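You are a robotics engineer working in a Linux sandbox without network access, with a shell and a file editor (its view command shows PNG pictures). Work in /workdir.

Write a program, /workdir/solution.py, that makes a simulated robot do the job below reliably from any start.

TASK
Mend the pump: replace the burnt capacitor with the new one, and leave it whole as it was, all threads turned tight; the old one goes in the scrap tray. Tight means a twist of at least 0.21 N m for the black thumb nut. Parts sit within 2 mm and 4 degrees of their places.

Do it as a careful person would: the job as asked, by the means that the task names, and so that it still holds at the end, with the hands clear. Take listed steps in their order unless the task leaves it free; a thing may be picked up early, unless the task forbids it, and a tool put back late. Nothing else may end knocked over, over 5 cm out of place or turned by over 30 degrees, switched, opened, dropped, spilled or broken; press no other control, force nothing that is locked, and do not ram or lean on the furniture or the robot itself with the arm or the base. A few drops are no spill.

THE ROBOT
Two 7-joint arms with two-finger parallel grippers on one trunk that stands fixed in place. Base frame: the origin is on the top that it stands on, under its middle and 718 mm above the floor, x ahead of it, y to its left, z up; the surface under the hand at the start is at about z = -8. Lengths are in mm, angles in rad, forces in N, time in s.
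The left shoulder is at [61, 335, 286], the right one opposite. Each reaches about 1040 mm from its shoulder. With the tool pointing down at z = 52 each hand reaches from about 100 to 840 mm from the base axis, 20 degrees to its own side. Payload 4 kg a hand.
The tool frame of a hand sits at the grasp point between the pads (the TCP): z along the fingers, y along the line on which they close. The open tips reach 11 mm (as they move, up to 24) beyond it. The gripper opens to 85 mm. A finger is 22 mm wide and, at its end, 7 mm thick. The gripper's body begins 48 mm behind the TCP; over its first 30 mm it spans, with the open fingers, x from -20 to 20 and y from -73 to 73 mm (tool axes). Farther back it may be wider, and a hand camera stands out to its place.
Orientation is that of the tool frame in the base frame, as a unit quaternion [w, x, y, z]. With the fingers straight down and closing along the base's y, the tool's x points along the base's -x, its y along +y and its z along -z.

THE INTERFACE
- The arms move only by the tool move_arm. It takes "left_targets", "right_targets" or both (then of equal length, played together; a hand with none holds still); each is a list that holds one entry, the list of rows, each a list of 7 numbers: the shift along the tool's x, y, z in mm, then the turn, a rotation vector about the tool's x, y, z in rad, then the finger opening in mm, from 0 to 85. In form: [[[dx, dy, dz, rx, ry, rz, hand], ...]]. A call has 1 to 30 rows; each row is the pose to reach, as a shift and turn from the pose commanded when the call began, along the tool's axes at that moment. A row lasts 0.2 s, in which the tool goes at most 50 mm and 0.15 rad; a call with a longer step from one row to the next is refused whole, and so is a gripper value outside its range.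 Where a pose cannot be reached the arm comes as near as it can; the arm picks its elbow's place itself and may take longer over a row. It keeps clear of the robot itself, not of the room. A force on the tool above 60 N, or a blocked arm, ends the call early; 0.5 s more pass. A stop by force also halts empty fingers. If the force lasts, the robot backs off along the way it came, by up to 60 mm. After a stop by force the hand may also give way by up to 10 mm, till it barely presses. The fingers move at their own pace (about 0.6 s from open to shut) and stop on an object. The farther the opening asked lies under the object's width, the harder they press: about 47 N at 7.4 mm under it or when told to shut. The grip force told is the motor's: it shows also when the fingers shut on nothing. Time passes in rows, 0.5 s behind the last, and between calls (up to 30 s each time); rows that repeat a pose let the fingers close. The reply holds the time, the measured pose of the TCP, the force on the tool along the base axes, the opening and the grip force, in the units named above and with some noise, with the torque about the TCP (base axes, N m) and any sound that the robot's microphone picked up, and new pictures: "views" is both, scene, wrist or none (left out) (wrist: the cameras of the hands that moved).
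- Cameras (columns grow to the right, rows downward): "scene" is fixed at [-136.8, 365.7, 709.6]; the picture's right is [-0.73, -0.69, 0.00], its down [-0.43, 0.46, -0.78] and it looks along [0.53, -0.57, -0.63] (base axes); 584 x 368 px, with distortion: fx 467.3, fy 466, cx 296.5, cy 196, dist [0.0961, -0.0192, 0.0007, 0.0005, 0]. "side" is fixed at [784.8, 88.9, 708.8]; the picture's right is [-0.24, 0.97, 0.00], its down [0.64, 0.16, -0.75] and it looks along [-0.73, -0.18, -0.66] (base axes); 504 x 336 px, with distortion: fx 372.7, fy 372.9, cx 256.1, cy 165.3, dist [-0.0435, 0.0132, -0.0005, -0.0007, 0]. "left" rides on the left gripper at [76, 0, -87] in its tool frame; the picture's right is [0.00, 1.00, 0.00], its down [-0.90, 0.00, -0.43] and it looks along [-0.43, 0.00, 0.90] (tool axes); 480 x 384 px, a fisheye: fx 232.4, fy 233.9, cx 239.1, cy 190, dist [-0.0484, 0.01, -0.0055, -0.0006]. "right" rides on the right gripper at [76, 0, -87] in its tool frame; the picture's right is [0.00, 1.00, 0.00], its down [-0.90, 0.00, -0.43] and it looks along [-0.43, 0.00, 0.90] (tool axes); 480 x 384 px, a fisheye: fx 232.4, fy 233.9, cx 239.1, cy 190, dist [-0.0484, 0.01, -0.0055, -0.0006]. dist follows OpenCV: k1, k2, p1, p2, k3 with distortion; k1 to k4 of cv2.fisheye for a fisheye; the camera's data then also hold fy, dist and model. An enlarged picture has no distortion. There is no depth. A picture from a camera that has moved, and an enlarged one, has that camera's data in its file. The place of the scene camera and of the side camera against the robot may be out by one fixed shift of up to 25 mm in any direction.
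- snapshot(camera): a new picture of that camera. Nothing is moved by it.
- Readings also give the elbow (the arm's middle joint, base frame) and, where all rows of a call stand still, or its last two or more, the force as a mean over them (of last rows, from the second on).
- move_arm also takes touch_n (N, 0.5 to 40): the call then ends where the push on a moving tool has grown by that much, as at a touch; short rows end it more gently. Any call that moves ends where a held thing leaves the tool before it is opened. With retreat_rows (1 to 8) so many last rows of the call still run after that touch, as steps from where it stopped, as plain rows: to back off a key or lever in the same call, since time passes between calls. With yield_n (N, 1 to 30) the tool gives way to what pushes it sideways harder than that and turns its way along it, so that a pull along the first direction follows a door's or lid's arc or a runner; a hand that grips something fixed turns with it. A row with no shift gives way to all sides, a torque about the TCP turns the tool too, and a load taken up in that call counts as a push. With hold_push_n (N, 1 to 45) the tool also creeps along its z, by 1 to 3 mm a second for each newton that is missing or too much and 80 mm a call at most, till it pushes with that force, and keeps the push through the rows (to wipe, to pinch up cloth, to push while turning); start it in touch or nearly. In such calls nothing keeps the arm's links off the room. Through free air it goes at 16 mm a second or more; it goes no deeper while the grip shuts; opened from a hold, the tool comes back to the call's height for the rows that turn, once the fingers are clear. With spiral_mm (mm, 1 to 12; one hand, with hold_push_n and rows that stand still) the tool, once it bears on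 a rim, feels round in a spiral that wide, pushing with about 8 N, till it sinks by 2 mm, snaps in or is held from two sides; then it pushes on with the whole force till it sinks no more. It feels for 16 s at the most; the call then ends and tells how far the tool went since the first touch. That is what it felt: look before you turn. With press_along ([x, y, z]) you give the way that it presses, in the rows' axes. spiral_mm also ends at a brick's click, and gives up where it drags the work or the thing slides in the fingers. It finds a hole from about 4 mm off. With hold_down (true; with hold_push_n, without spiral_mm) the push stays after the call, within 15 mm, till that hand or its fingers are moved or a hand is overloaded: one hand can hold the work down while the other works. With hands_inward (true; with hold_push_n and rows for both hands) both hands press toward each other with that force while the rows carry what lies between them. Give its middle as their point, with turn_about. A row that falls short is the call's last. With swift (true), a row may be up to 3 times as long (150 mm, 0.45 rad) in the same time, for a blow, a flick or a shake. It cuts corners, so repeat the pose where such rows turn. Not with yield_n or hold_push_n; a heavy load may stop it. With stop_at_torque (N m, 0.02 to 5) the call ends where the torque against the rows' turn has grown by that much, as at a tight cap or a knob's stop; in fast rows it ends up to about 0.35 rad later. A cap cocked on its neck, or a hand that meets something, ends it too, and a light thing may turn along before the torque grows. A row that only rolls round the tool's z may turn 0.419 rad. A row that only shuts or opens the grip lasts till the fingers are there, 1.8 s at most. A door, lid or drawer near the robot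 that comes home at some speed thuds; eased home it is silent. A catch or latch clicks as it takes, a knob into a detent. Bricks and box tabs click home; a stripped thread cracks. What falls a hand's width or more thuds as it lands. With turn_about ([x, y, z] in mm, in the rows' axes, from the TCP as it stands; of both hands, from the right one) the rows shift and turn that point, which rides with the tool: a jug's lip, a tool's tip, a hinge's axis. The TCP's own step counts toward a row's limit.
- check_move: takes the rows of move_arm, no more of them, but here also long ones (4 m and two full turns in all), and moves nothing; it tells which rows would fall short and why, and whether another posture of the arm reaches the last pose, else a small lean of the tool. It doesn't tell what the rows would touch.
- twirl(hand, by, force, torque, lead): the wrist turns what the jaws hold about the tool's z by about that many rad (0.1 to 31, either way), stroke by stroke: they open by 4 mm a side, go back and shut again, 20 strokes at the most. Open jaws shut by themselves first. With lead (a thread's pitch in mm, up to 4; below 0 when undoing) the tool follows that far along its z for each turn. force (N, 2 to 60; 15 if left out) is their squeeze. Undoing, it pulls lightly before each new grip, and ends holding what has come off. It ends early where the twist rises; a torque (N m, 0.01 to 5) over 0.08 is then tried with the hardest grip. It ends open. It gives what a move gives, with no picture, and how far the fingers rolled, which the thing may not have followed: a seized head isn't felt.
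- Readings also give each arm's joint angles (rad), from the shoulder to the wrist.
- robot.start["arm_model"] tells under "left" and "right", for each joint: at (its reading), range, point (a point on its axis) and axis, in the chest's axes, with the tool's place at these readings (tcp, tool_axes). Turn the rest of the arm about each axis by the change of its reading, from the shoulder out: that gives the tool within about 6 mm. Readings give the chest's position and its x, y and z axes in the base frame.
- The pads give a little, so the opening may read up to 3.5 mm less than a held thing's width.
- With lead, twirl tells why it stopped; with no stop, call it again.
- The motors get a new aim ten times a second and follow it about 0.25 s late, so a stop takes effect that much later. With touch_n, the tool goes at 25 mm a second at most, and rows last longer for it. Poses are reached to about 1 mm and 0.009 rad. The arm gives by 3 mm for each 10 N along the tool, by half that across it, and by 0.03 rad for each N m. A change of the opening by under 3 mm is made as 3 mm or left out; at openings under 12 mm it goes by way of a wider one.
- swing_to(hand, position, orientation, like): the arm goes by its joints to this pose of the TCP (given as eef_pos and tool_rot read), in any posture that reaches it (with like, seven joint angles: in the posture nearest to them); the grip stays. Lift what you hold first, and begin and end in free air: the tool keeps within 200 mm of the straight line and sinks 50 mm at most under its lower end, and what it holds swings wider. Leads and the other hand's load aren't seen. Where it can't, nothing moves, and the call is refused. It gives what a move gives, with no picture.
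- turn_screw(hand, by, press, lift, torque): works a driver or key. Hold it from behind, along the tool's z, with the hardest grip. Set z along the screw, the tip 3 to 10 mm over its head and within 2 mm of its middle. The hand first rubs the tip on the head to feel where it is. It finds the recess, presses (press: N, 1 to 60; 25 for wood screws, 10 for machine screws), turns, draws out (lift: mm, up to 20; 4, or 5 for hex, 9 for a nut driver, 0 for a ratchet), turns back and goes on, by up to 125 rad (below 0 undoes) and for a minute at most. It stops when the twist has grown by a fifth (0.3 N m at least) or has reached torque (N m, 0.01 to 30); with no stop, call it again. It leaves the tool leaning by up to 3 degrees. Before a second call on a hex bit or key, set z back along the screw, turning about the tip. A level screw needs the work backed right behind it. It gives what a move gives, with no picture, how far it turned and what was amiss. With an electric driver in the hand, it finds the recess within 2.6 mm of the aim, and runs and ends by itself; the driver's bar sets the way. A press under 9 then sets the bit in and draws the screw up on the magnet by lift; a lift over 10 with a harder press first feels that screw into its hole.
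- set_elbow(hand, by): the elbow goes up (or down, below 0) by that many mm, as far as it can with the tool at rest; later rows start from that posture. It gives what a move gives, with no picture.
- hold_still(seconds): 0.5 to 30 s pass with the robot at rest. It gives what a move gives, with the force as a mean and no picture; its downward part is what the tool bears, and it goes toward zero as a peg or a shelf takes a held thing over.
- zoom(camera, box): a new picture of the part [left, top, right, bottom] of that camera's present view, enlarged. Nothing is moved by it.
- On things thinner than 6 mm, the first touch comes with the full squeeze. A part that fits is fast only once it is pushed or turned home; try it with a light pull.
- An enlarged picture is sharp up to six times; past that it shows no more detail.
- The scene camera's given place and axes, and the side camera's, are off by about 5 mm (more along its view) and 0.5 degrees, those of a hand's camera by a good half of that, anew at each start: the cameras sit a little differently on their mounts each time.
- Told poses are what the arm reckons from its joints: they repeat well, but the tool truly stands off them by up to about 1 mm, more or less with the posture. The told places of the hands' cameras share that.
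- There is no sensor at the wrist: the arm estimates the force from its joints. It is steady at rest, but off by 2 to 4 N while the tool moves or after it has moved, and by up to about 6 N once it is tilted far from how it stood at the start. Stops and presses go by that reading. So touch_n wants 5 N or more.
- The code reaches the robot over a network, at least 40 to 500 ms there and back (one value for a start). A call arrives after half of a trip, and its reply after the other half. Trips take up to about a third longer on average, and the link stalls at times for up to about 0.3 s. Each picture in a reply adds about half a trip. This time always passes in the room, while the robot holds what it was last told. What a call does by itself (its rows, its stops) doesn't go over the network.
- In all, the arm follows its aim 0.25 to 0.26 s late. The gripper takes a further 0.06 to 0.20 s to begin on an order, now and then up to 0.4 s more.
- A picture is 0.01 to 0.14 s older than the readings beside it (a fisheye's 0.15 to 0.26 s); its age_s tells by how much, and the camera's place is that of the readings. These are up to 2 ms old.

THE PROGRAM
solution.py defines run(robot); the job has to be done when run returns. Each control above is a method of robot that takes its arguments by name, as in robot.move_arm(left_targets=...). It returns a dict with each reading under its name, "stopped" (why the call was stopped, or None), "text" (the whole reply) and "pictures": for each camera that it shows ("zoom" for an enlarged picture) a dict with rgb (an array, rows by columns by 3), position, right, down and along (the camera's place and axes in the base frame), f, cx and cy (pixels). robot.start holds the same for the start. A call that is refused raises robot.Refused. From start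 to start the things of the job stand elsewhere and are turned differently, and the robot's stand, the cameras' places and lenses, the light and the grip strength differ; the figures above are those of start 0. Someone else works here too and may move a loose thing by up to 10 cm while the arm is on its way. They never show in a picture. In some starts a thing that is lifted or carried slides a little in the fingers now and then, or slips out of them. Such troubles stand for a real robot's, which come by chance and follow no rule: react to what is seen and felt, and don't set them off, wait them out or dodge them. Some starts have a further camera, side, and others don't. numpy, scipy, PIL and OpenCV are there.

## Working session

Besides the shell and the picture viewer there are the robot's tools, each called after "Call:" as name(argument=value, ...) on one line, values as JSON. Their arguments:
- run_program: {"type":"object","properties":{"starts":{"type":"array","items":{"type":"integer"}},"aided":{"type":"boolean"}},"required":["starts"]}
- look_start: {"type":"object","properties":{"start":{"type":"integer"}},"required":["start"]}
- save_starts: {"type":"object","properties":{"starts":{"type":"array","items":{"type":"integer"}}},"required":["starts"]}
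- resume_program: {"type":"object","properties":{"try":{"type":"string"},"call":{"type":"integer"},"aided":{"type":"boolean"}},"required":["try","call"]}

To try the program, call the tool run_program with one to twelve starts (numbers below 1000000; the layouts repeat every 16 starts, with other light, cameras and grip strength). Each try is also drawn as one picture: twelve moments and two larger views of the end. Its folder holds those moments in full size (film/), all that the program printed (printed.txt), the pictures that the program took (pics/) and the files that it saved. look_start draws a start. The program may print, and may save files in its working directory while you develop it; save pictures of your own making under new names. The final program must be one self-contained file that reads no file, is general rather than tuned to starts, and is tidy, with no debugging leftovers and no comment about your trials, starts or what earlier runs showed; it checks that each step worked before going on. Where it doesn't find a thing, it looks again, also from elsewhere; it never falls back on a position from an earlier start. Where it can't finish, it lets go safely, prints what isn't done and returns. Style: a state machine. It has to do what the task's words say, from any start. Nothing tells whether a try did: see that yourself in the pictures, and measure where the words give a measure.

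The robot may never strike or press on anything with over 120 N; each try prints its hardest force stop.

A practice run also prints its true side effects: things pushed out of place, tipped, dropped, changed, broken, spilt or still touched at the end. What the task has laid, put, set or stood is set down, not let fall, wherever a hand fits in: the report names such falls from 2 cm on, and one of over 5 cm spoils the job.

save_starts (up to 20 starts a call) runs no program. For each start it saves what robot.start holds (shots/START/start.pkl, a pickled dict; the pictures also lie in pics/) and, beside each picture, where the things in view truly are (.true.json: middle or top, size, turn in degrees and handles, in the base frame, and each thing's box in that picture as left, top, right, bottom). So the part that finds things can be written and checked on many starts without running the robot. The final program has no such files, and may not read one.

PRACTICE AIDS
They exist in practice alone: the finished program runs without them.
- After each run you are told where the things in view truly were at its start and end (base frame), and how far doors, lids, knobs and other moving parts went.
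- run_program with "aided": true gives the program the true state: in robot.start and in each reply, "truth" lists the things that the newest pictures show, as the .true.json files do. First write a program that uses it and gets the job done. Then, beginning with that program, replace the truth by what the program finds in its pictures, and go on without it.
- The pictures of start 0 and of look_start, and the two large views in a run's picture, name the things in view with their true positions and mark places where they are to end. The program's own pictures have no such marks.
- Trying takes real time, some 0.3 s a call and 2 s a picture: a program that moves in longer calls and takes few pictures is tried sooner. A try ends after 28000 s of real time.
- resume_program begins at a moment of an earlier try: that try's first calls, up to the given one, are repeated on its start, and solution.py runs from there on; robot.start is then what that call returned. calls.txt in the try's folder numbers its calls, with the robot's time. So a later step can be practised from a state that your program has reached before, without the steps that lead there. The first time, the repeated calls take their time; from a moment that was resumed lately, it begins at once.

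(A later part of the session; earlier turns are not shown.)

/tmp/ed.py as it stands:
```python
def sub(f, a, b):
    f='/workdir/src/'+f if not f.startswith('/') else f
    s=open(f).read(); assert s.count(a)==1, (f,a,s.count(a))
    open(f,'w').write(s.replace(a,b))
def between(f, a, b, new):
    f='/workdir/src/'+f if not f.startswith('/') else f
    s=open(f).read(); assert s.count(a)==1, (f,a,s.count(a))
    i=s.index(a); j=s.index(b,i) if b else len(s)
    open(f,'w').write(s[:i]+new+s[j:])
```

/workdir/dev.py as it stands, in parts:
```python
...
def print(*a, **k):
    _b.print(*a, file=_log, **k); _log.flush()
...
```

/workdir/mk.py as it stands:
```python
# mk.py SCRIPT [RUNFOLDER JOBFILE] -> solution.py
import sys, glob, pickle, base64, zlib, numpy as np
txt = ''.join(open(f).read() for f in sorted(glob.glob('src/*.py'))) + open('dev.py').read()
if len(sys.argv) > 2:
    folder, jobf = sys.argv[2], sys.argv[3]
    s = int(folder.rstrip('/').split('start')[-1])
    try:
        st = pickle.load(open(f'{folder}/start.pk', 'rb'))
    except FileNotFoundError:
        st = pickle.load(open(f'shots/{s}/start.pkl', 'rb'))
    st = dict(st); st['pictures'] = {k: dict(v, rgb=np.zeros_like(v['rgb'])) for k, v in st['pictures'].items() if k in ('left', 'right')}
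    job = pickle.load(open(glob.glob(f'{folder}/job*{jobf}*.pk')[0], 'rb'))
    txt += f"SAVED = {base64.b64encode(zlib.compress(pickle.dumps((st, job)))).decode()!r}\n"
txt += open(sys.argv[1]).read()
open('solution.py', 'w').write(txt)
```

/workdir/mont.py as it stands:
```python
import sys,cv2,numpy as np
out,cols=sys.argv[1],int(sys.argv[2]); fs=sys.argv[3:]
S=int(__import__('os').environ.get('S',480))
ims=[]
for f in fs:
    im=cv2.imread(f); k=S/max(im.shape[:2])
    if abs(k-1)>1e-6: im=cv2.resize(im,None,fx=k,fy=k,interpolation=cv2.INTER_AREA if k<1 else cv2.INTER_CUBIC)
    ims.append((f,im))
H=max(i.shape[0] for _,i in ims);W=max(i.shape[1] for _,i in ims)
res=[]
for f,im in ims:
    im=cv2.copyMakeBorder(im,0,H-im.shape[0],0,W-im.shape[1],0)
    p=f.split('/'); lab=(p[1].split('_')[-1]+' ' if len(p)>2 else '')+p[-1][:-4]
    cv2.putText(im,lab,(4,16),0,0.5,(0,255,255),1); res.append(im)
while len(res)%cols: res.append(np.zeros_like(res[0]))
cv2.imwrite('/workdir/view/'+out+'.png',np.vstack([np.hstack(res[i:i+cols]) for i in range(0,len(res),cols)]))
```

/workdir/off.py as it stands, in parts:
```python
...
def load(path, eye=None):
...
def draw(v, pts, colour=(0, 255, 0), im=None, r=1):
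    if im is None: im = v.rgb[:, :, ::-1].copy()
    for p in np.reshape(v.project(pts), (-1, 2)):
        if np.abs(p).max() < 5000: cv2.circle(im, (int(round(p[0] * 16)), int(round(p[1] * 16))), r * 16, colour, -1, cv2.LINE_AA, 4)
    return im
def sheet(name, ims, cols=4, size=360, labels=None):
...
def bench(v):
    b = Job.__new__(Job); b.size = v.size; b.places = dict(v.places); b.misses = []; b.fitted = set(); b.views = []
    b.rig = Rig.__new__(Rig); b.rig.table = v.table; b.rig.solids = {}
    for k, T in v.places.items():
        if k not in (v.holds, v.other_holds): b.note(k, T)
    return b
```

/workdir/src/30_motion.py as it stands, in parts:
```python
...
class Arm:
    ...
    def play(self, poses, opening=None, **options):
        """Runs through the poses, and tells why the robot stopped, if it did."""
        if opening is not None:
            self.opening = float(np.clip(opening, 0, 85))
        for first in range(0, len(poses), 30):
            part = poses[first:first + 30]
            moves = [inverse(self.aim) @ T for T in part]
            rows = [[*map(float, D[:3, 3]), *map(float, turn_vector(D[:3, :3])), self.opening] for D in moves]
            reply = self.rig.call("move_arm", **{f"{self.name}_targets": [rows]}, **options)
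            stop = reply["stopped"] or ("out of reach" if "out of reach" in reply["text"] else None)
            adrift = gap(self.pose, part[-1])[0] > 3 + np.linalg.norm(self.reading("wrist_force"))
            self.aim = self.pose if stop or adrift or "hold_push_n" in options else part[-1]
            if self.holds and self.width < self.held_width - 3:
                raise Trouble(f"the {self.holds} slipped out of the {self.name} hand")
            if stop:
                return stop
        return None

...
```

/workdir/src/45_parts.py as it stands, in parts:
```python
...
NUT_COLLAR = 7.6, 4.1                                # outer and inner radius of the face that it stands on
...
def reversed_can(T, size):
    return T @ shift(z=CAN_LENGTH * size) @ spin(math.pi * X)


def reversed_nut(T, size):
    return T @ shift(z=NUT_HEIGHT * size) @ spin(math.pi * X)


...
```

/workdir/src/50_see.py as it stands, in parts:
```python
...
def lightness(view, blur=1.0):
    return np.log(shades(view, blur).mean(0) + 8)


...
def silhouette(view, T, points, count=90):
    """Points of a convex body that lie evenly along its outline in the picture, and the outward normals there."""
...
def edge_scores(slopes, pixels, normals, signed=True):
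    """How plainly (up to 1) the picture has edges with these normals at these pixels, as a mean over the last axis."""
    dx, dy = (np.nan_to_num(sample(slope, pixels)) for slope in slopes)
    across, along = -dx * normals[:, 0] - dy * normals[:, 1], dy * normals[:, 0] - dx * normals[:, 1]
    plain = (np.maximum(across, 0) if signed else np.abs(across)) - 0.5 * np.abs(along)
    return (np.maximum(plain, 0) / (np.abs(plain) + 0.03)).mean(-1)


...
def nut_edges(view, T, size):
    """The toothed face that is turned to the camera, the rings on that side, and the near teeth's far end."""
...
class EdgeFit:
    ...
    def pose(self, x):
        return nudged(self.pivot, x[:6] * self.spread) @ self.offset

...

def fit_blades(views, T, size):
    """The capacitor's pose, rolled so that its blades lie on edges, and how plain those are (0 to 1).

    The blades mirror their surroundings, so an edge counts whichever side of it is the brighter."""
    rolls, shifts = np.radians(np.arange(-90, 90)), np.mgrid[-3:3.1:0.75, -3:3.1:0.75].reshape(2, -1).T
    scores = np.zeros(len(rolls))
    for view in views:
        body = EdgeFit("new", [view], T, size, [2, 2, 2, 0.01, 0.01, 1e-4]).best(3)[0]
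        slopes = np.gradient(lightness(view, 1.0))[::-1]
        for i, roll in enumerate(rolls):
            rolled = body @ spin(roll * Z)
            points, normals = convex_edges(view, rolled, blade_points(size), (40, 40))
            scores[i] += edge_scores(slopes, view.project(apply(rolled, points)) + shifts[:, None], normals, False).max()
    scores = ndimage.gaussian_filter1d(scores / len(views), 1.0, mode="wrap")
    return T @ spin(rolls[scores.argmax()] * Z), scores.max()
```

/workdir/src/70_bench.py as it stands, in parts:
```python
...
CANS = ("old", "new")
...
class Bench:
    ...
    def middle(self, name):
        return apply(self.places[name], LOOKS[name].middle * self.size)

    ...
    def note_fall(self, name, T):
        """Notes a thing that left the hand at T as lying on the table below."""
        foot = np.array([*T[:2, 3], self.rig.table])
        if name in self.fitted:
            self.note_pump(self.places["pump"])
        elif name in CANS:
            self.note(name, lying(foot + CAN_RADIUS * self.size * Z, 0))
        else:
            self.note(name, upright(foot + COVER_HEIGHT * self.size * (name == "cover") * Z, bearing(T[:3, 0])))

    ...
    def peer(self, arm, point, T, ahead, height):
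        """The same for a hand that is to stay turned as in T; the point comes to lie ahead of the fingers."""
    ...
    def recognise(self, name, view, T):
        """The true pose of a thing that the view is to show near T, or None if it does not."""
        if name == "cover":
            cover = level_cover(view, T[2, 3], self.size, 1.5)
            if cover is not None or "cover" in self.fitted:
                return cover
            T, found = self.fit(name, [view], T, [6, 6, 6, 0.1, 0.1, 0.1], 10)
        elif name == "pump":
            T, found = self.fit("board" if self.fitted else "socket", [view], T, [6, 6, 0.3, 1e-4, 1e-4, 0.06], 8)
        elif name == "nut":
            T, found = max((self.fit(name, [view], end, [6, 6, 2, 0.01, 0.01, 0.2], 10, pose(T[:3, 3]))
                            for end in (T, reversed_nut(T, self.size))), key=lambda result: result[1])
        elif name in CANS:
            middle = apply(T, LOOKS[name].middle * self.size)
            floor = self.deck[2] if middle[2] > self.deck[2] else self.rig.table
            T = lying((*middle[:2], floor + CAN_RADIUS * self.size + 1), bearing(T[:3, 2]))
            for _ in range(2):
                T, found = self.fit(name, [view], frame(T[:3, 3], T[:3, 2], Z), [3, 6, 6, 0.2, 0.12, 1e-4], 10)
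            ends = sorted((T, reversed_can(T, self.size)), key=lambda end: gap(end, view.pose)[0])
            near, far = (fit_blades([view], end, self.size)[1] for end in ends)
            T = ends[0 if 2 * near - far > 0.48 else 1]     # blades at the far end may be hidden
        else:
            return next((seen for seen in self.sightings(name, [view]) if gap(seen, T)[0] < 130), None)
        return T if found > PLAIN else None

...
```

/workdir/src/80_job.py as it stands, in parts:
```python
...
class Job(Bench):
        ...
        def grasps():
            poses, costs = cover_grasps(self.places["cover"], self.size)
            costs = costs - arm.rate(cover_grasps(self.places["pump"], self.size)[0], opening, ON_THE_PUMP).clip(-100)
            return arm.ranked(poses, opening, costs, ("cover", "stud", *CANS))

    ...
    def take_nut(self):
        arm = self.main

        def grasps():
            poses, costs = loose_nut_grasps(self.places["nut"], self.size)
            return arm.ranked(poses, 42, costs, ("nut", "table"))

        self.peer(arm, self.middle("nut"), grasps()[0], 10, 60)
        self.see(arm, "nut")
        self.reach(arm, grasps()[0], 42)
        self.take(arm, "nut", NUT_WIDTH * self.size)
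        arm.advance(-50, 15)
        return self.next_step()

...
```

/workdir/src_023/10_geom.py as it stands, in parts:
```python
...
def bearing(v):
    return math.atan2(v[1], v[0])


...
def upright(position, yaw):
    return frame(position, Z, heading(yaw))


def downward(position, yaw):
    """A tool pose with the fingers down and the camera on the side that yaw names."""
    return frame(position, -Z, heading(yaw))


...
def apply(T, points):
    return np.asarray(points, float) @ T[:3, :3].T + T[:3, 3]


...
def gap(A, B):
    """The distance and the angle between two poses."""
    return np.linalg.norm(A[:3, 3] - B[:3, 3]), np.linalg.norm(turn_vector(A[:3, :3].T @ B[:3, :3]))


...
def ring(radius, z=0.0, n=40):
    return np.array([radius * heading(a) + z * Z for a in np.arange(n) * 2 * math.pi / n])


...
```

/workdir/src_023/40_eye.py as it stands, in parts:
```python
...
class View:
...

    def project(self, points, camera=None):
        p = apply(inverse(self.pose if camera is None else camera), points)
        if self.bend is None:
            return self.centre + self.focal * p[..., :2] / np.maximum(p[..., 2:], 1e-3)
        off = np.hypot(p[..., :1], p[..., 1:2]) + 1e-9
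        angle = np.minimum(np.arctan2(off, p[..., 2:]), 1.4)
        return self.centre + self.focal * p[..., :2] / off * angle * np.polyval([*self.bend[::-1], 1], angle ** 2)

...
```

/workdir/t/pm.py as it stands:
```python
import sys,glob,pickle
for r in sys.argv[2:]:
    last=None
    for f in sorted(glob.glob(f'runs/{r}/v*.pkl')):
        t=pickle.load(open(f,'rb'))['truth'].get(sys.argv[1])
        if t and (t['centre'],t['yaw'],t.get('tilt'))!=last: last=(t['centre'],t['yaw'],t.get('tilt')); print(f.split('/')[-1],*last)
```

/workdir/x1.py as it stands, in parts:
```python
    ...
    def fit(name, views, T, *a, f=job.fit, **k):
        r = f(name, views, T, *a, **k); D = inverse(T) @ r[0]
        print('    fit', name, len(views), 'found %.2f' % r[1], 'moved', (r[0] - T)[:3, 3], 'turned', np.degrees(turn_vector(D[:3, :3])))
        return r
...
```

```bash
cd /workdir && python3 t/pm.py 'black thumb nut' 026_start73; grep "^==\|fit nut\|place nut\|touch_n\|TROUBLE" runs/026_start73/log.txt | sed -E 's/ q=\[[^]]*\]//; s/ M=.*w=/ w=/; s/move_arm //; s/ main=.*//' | cut -c1-150 | head -70; S=330 python3 mont.py m 4 runs/026_start73/v0{35,37,42,51}*.png
```

```text
v035_take_nut_zl.pkl [332.0, -220.0, 3.0] -49.0 180
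v078_start_nut_zl.pkl [179.0, -42.0, 232.0] 142.0 180
v080_start_nut_zl.pkl [191.0, -52.0, 223.0] 142.0 180
v098_tighten_zl.pkl [191.0, -54.0, 184.0] 111.0 180
v128_tighten_zl.pkl [191.0, -54.0, 180.0] -76.0 180
== take_nut #1 t=748.3
  #6 left n=11 {'touch_n': 10.0} t=758.4 p=[313.5, -133.1, 23.5] F=[2.6, 1.4, 1.5] w=42.4/0.2 
   place nut [ 310.17 -143.75   12.16] x [1. 0. 0.] z [ 0. -0. -1.]
== park_nut #8 t=761.5
  #12 left n=8 {'touch_n': 10.0} t=774.0 p=[308.9, -5.6, 29.7] F=[0.8, 2.3, 0.3] w=27.9/40.3 
  #13 left n=16 {'touch_n': 7.0} t=777.2 p=[309.3, -5.3, 21.1] F=[1.9, 0.3, 1.1] w=27.9/39.8 stopped in row 12 (left hand): the force on the tool chan
   place nut [308.82   6.33   9.73] x [ 0.96 -0.    0.27] z [ 0.  1. -0.]
== take_nut #15 t=779.7
  #21 left n=10 {'touch_n': 10.0} t=795.0 p=[309.1, 27.9, 27.8] F=[3.6, 0.8, 1.4] w=42.8/0.0 
== park_nut #23 t=798.6
  #29 left n=8 {'touch_n': 10.0} t=818.1 p=[313.4, -126.3, 26.6] F=[1.9, 1.4, 1.5] w=28.3/39.2 
  #30 left n=16 {'touch_n': 7.0} t=821.2 p=[314.1, -126.6, 19.8] F=[1.7, 1.5, 1.4] w=28.3/39.5 stopped in row 11 (left hand): the force on the tool ch
   place nut [ 310.22 -144.3    -2.05] x [-0.87  0.5  -0.  ] z [-0.    0.01  1.  ]
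== take_nut #32 t=823.6
    fit nut 1 found 0.06 moved [ -0.74 -16.22   0.05] turned [-0.07 -0.    6.  ]
    fit nut 1 found 0.06 moved [ -1.36 -16.8    0.01] turned [0.03 0.05 9.53]
!! TROUBLE take_nut the nut is not where it was ['take_nut', 'see']
== recover #35 t=828.7
    fit nut 1 found 0.39 moved [ 1.19 -1.94 -1.84] turned [ 0.   -0.05  7.  ]
    fit nut 1 found 0.61 moved [ 0.33 -1.57  0.58] turned [ 0.06  0.02 -7.21]
   place nut [ 334.8  -230.38   13.12] x [0.34 0.94 0.  ] z [-0.  0. -1.]
== take_nut #39 t=837.9
    fit nut 1 found 0.18 moved [-3.63 -9.9   0.83] turned [ -0.09  -0.01 -12.98]
    fit nut 1 found 0.20 moved [-2.19  0.11 -0.59] turned [ 0.03  0.01 -4.57]
!! TROUBLE take_nut the nut is not where it was ['take_nut', 'see']
== recover #42 t=848.1
    fit nut 1 found 0.65 moved [-0.43  0.1  -3.33] turned [  0.16   0.05 -19.53]
    fit nut 1 found 0.66 moved [-0.23  0.48  1.08] turned [ 0.06 -0.03 19.6 ]
   place nut [ 334.15 -230.8    13.63] x [-0.65  0.76 -0.  ] z [-0. -0. -1.]
== take_nut #49 t=866.4
    fit nut 1 found 0.21 moved [-3.82 -9.61  1.32] turned [-0.09 -0.05 17.35]
    fit nut 1 found 0.21 moved [-2.52  1.25 -0.27] turned [ -0.06   0.02 -10.3 ]
!! TROUBLE take_nut the nut is not where it was ['take_nut', 'see']
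== recover #51 t=872.9
    fit nut 1 found 0.59 moved [-0.04 -0.66 -3.94] turned [ 0.16 -0.   10.93]
    fit nut 1 found 0.67 moved [ 0.21 -0.22  0.22] turned [  0.08  -0.01 -11.02]
   place nut [ 334.   -230.67   12.77] x [-0.94  0.34 -0.  ] z [-0. -0. -1.]
== take_nut #56 t=885.5
    fit nut 1 found 0.23 moved [ 1.11 -9.01  1.02] turned [ 0.02 -0.08 -3.03]
    fit nut 1 found 0.20 moved [-0.46  0.63  0.19] turned [-0.04  0.03 -6.47]
!! TROUBLE take_nut the nut is not where it was ['take_nut', 'see']
== recover #58 t=891.9
    fit nut 1 found 0.69 moved [-0.68 -0.08 -3.51] turned [ 0.16  0.02 10.32]
    fit nut 1 found 0.65 moved [-0.49  0.28  0.91] turned [  0.06  -0.   -10.33]
   place nut [ 333.79 -230.95   -6.94] x [-0.94  0.34 -0.  ] z [0. 0. 1.]
== take_nut #65 t=909.8
    fit nut 1 found 0.58 moved [ 1.07  1.   -0.51] turned [-0.1   0.01 -0.09]
    fit nut 1 found 0.52 moved [0.19 0.53 1.56] turned [-0.16 -0.1   0.02]
  #73 left n=10 {'touch_n': 10.0} t=936.2 p=[334.5, -229.4, 18.8] F=[1.6, 1.7, 2.1] w=42.0/0.1 
   place nut [ 334.86 -229.95   -7.44] x [-0.94  0.34 -0.  ] z [0. 0. 1.]
== start_nut #75 t=939.8
    fit nut 1 found 0.51 moved [2.18 0.07 1.51] turned [ 1.61 -0.29 -0.48]
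    fit nut 1 found 0.30 moved [ 1.96 -0.32  0.4 ] turned [ 1.77  0.63 -2.35]
    fit nut 1 found 0.50 moved [5.34 0.08 1.41] turned [10.36 -2.6  -0.37]
    fit nut 1 found 0.49 moved [-0.86  0.08  1.32] turned [-8.17  2.3  -0.3 ]
    fit nut 1 found 0.48 moved [-6.6   0.09  3.39] turned [-26.09   6.98  -0.33]
    fit nut 1 found 0.49 moved [ 0.08 -0.01 -0.08] turned [ 0.11 -0.    0.07]
  #82 left n=20 {'touch_n': 6} t=959.5 p=[190.3, -54.0, 201.7] F=[1.4, 0.3, -0.3] w=27.2/40.1 stopped in row 20 (left hand): the force on the tool cha
   place nut [189.1  -54.48 172.7 ] x [-0.37  0.93 -0.  ] z [0. 0. 1.]
== tighten #89 t=975.0
    fit nut 1 found 0.50 moved [ 0.73  0.03 -0.81] turned [-0.19  0.   -1.57]
  #102 left n=10 {'touch_n': 10.0} t=1015.9 p=[189.9, -52.7, 198.9] F=[2.1, 0.8, -0.1] w=45.2/0.0 
    fit nut 1 found 0.69 moved [ 0.54 -0.51 -5.03] turned [-0.02  0.11 -8.2 ]
   place nut [190.36 -53.41 172.93] x [-0.13 -0.99 -0.  ] z [ 0. -0.  1.]
== finish #129 t=1193.3
```

```bash
cd /workdir && cat > t/n6.py <<'EOF'
import sys; sys.path.insert(0,'/workdir')
from off import *
ims=[];labs=[]
fs=[f'runs/023_start71/v{n}_recover_zl' for n in (160,211,262,317,364)]+[glob.glob(f'runs/026_start73/v{n:03d}*.png')[0] for n in (39,42,49,51,56,58,65)]+sorted(glob.glob('runs/02[235]_*/v*take_nut*.png'))
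for f in fs:
    v=load(f); b=bench(v)
    T=upright([-4,-283,v.table],0) if '71/' in f else upright([334,-230,v.table],0) if '026_' in f else v.places['nut']
    rs=[b.fit('nut',[v],U,[6,6,2,.01,.01,.2],10,pose(T[:3,3])) for U in (T,reversed_nut(T,v.size))]
    U=rs[1][0]; pts,nrm=silhouette(v,U,v.size*ring(NUT_COLLAR[0]))
    sc=edge_scores(np.gradient(lightness(v,1.3))[::-1],v.project(apply(U,pts)),nrm,False)
    print(f[5:],[round(r[1],2) for r in rs],'%.2f'%sc,flush=True)
    if '026' in f: ims.append(draw(v,apply(U,list(nut_edges(v,U,v.size))[0]),im=np.clip(v.rgb[:,:,::-1]*2.0,0,255).astype(np.uint8))); labs.append(f[17:])
sheet('a',ims,4,330,labs)
EOF
OMP_NUM_THREADS=1 python3 t/n6.py | awk 'NR<=12{print;next}{printf "%s ",$NF}'
```

```text
023_start71/v160_recover_zl [0.44, 0.5] 0.72
023_start71/v211_recover_zl [0.43, 0.49] 0.72
023_start71/v262_recover_zl [0.38, 0.55] 0.69
023_start71/v317_recover_zl [0.39, 0.54] 0.53
023_start71/v364_recover_zl [0.54, 0.68] 0.62
026_start73/v039_recover_zl.png [0.39, 0.61] 0.81
026_start73/v042_take_nut_zl.png [0.21, 0.18] 0.27
026_start73/v049_recover_zl.png [0.66, 0.65] 0.48
026_start73/v051_take_nut_zl.png [0.2, 0.2] 0.27
026_start73/v056_recover_zl.png [0.6, 0.66] 0.47
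026_start73/v058_take_nut_zl.png [0.21, 0.21] 0.29
026_start73/v065_recover_zl.png [0.68, 0.66] 0.50
0.05 0.05 0.06 0.06 0.03 0.04 0.05 0.03 0.03 0.07 0.06 0.07 0.06 0.05 0.06 0.05 0.07 0.10 0.15 0.06 0.07 0.06 0.07 0.05 0.03 0.04 0.09 0.08 0.04 0.04 0.03 0.14 0.02 
```

View /workdir/view/a.png

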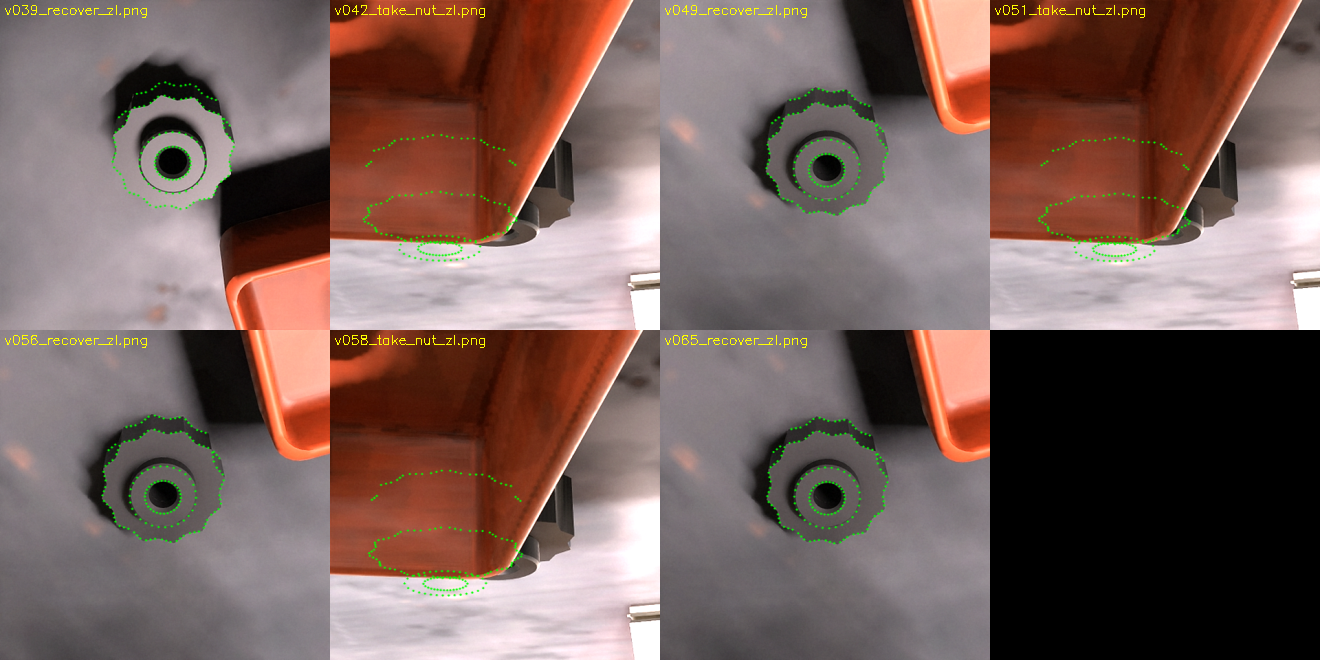

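```bash
cd /workdir && cat > e1.py <<'EOF'
from ed import *
between('70_bench.py', '''            T, found = max((self.fit(name, [view], end''', '''        elif name in CANS:
            middle''', '''            near, far = (self.fit(name, [view], end, [6, 6, 2, 0.01, 0.01, 0.2], 10, pose(T[:3, 3]))
                         for end in view.nearest_first(T, reversed_nut(T, self.size)))
            T, found = near if shows_collar(view, near[0], self.size) else far
''')
sub('70_bench.py', '''sorted((T, reversed_can(T, self.size)), key=lambda end: gap(end, view.pose)[0])''', '''view.nearest_first(T, reversed_can(T, self.size))''')
sub('40_eye.py', '''    def project(self, points, camera=None):''', '''    def nearest_first(self, *poses):
        return sorted(poses, key=lambda T: gap(T, self.pose)[0])

    def project(self, points, camera=None):''')
sub('50_see.py', '''def fit_blades(''', '''def shows_collar(view, nut, size):
    points, normals = silhouette(view, nut, size * ring(NUT_COLLAR[0]))
    return edge_scores(np.gradient(lightness(view, 1.3))[::-1], view.project(apply(nut, points)), normals, False) > 0.3


def fit_blades(''')
sub('80_job.py', '''        self.peer(arm, self.middle("nut"), grasps()[0], 10, 60)
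''', '''        camera, _, fingers = grasps()[0][:3, :3].T
        self.peer(arm, self.middle("nut"), downward(0 * X, bearing(0.1 * camera - fingers)), 10, 60)
''')
EOF
PYTHONPATH=. python3 e1.py; python3 mk.py x1.py runs/025_start73 271_take_nut
```

```text
(no output)
```

Call:
resume_program(try="025_start73", call=271, aided=true)

```text
start 73: the program ran to its end; ended at 2317 s after 570 calls; force stops 0; side effects: none; picture: runs/027_start73/film.png
truly, at the start (base frame, mm): blue water pump middle [192.0, -43.0, 88.0], turned -98.0 degrees; grey terminal cover middle [194.0, -31.0, 142.0], turned -98.0 degrees; new capacitor middle [289.0, 163.0, 12.0], turned 76.0 degrees; black thumb nut middle [191.0, -54.0, 180.0], turned -98.0 degrees; scrap tray top [254.0, -263.0, -1.0], turned -104.0 degrees; water pump leaflet middle [461.0, 10.0, 120.0], turned -77.0 degrees; spares block middle [229.0, 174.0, 5.0], turned -91.0 degrees; work cloth middle [564.0, 258.0, -4.0], its own corners [[202.0, 583.0, -3.0], [431.0, -200.0, -4.0], [883.0, -33.0, -5.0], [711.0, 682.0, -4.0]], 100% lying open; scrap tray middle [254.0, -263.0, 9.0], turned -104.0 degrees
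truly, at the end (base frame, mm): blue water pump middle [192.0, -43.0, 88.0], turned -98.0 degrees; grey terminal cover middle [193.0, -31.0, 142.0], turned -98.0 degrees; black thumb nut middle [308.0, 17.0, 9.0], turned 0.0 degrees; burnt capacitor middle [254.0, -272.0, 14.0], turned 166.0 degrees; scrap tray top [254.0, -263.0, -1.0], turned -104.0 degrees
truly, parts that move: red side cutters handle turns from 0 (shut) to 38 (open) degrees: 0 at the start, 0 to 0 on the way, 0 at the end
take_nut#37: the nut is not where it was
take_nut#77: the nut is not where it was
recover#126: the nut is not where it was
recover#184: the nut is not where it was
recover#250: the nut is not where it was
recover#308: the nut is not where it was
recover#373: the nut is not where it was
recover#429: the nut is not where it was
recover#504: the nut is not where it was
recover#567: the nut is not where it was
END give_up
```

```bash
cd /workdir && python3 t/pm.py 'black thumb nut' 027_start73; grep "^==\|fit nut\|place nut\|touch_n\|TROUBLE" runs/027_start73/log.txt | sed -E 's/ q=\[[^]]*\]//; s/ M=.*w=/ w=/; s/move_arm //; s/ main=.*//' | cut -c1-130 | sed -n 14,60p; python3 mk.py go.py runs/025_start80 268_take_cover
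```

```text
v037_take_nut_zl.pkl [334.0, -229.0, 3.0] -58.0 180
v060_take_nut_zl.pkl [311.0, -144.0, 3.0] -59.0 180
v077_take_nut_zl.pkl [308.0, 17.0, 9.0] 0.0 90
== take_nut #34 t=830.8
    fit nut 1 found 0.06 moved [  0.65 -17.91   0.05] turned [-0.03  0.01  7.44]
    fit nut 1 found 0.06 moved [-33.18 -21.01   2.5 ] turned [-0.09  0.05  0.12]
!! TROUBLE take_nut the nut is not where it was ['take_nut', 'see']
== recover #37 t=836.0
    fit nut 1 found 0.66 moved [ 0.62 -1.7   0.71] turned [0.04 0.06 0.33]
    fit nut 1 found 0.50 moved [ 1.28 -1.67 -2.81] turned [-0.08 -0.02 -0.34]
   place nut [ 333.39 -229.36   13.26] x [-0.03  1.    0.  ] z [-0.  0. -1.]
== take_nut #41 t=845.1
    fit nut 1 found 0.57 moved [-1.27  0.1  -0.18] turned [ 0.14 -0.02  0.14]
    fit nut 1 found 0.49 moved [-1.78  0.26 -4.62] turned [ 0.26 -0.   -0.08]
  #49 left n=11 {'touch_n': 10.0} t=870.8 p=[332.1, -228.9, 22.5] F=[1.5, 0.8, 1.0] w=41.6/0.1 
   place nut [ 332.13 -229.26   13.08] x [-0.03  1.    0.  ] z [-0.  0. -1.]
== park_nut #51 t=874.0
  #53 left n=8 {'touch_n': 10.0} t=879.1 p=[309.0, -144.4, 30.7] F=[1.0, 1.2, 1.1] w=27.6/39.9 
  #54 left n=16 {'touch_n': 7.0} t=882.3 p=[309.3, -144.5, 23.3] F=[1.9, 0.9, 0.7] w=27.6/39.8 stopped in row 12 (left hand): the 
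   place nut [ 309.13 -144.26   13.18] x [-0.01  1.   -0.  ] z [ 0.01  0.   -1.  ]
== take_nut #56 t=885.0
    fit nut 1 found 0.56 moved [ 1.18  0.72 -0.06] turned [ 0.03  0.14 -0.53]
    fit nut 1 found 0.52 moved [ 1.29  1.21 -4.66] turned [-0.09 -0.24  0.63]
  #65 left n=10 {'touch_n': 10.0} t=908.9 p=[312.8, -131.7, 24.6] F=[2.1, 1.0, 1.4] w=42.4/0.1 
   place nut [ 310.32 -143.55   13.12] x [-0.01  1.    0.  ] z [ 0.01  0.   -1.  ]
== park_nut #67 t=912.1
  #72 left n=8 {'touch_n': 10.0} t=927.4 p=[308.7, -5.3, 30.4] F=[1.0, 1.1, -0.7] w=27.6/39.9 
  #73 left n=15 {'touch_n': 7.0} t=930.3 p=[309.1, -5.5, 22.3] F=[1.3, 2.3, 3.4] w=27.6/39.6 stopped in row 10 (left hand): the fo
   place nut [309.38   6.18  10.11] x [-0.28 -0.    0.96] z [0. 1. 0.]
== take_nut #75 t=932.9
    fit nut 1 found 0.21 moved [-1.29  8.62 -0.62] turned [-1.83  0.58  0.07]
    fit nut 1 found 0.33 moved [-2.37  3.68  0.51] turned [-1.42 -0.5  -0.07]
!! TROUBLE take_nut the nut is not where it was ['take_nut', 'see']
== recover #77 t=935.6
    fit nut 1 found 0.08 moved [23.25  4.84 -0.56] turned [ 0.02  0.04 -9.78]
    fit nut 1 found 0.09 moved [17.76 10.12 -0.53] turned [ 0.03 -0.02  8.81]
!! TROUBLE recover the nut is not where it was ['recover', 'search']
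== recover #126 t=1064.6
    fit nut 1 found 0.18 moved [-15.47  -7.22   0.77] turned [ 0.01 -0.04  9.02]
    fit nut 1 found 0.20 moved [-17.61  -6.84   0.52] turned [0.02 0.02 5.88]
!! TROUBLE recover the nut is not where it was ['recover', 'search']
== recover #184 t=1221.7
    fit nut 1 found 0.19 moved [-19.39  -3.45   0.51] turned [ -0.01   0.03 -10.06]
    fit nut 1 found 0.23 moved [-17.1   -5.6    0.04] turned [-0.02 -0.05 -5.12]
    fit nut 1 found 0.14 moved [28.68  0.38  1.99] turned [-0.03  0.03 -0.76]
    fit nut 1 found 0.12 moved [25.19 -7.79  1.74] turned [-0.03 -0.02  1.92]
!! TROUBLE recover the nut is not where it was ['recover', 'search']
== recover #250 t=1410.8
    fit nut 1 found 0.06 moved [-13.21   5.85   0.52] turned [  0.03  -0.01 -10.81]
    fit nut 1 found 0.08 moved [10.08 24.52 -0.29] turned [ 0.01 -0.05  3.35]
```

Call:
resume_program(try="025_start80", call=268, aided=true)

```text
start 80: the program ran to its end; ended at 1171 s after 127 calls; force stops 0; side effects: none; picture: runs/028_start80/film.png
truly, at the start (base frame, mm): blue water pump middle [286.0, -41.0, 83.0], turned -76.0 degrees; grey terminal cover middle [283.0, -29.0, 136.0], turned -76.0 degrees; new capacitor middle [275.0, 95.0, 6.0], turned -91.0 degrees; black thumb nut middle [288.0, -51.0, 176.0], turned -62.0 degrees; scrap tray top [355.0, -207.0, -4.0], turned -81.0 degrees; water pump leaflet middle [505.0, -13.0, 118.0], turned -79.0 degrees; spares block middle [243.0, 149.0, 2.0], turned -90.0 degrees; work cloth middle [615.0, 231.0, -7.0], its own corners [[263.0, 567.0, -6.0], [468.0, -223.0, -7.0], [925.0, -70.0, -7.0], [774.0, 651.0, -6.0]], 100% lying open; scrap tray middle [355.0, -207.0, 5.0], turned -81.0 degrees; ball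 bearing middle [721.0, 328.0, 58.0], turned -79.0 degrees
truly, at the end (base frame, mm): blue water pump middle [285.0, -41.0, 83.0], turned -76.0 degrees; grey terminal cover middle [282.0, -30.0, 136.0], turned -75.0 degrees; new capacitor middle [278.0, -13.0, 130.0], turned -75.0 degrees; black thumb nut middle [288.0, -51.0, 174.0], turned 10.0 degrees; burnt capacitor middle [355.0, -203.0, 10.0], turned -171.0 degrees; scrap tray top [355.0, -207.0, -4.0], turned -81.0 degrees
truly, parts that move: orange side cutters handle turns from 0 (shut) to 38 (open) degrees: 0 at the start, 0 to 0 on the way, 0 at the end
END finish 1170.9 left
```

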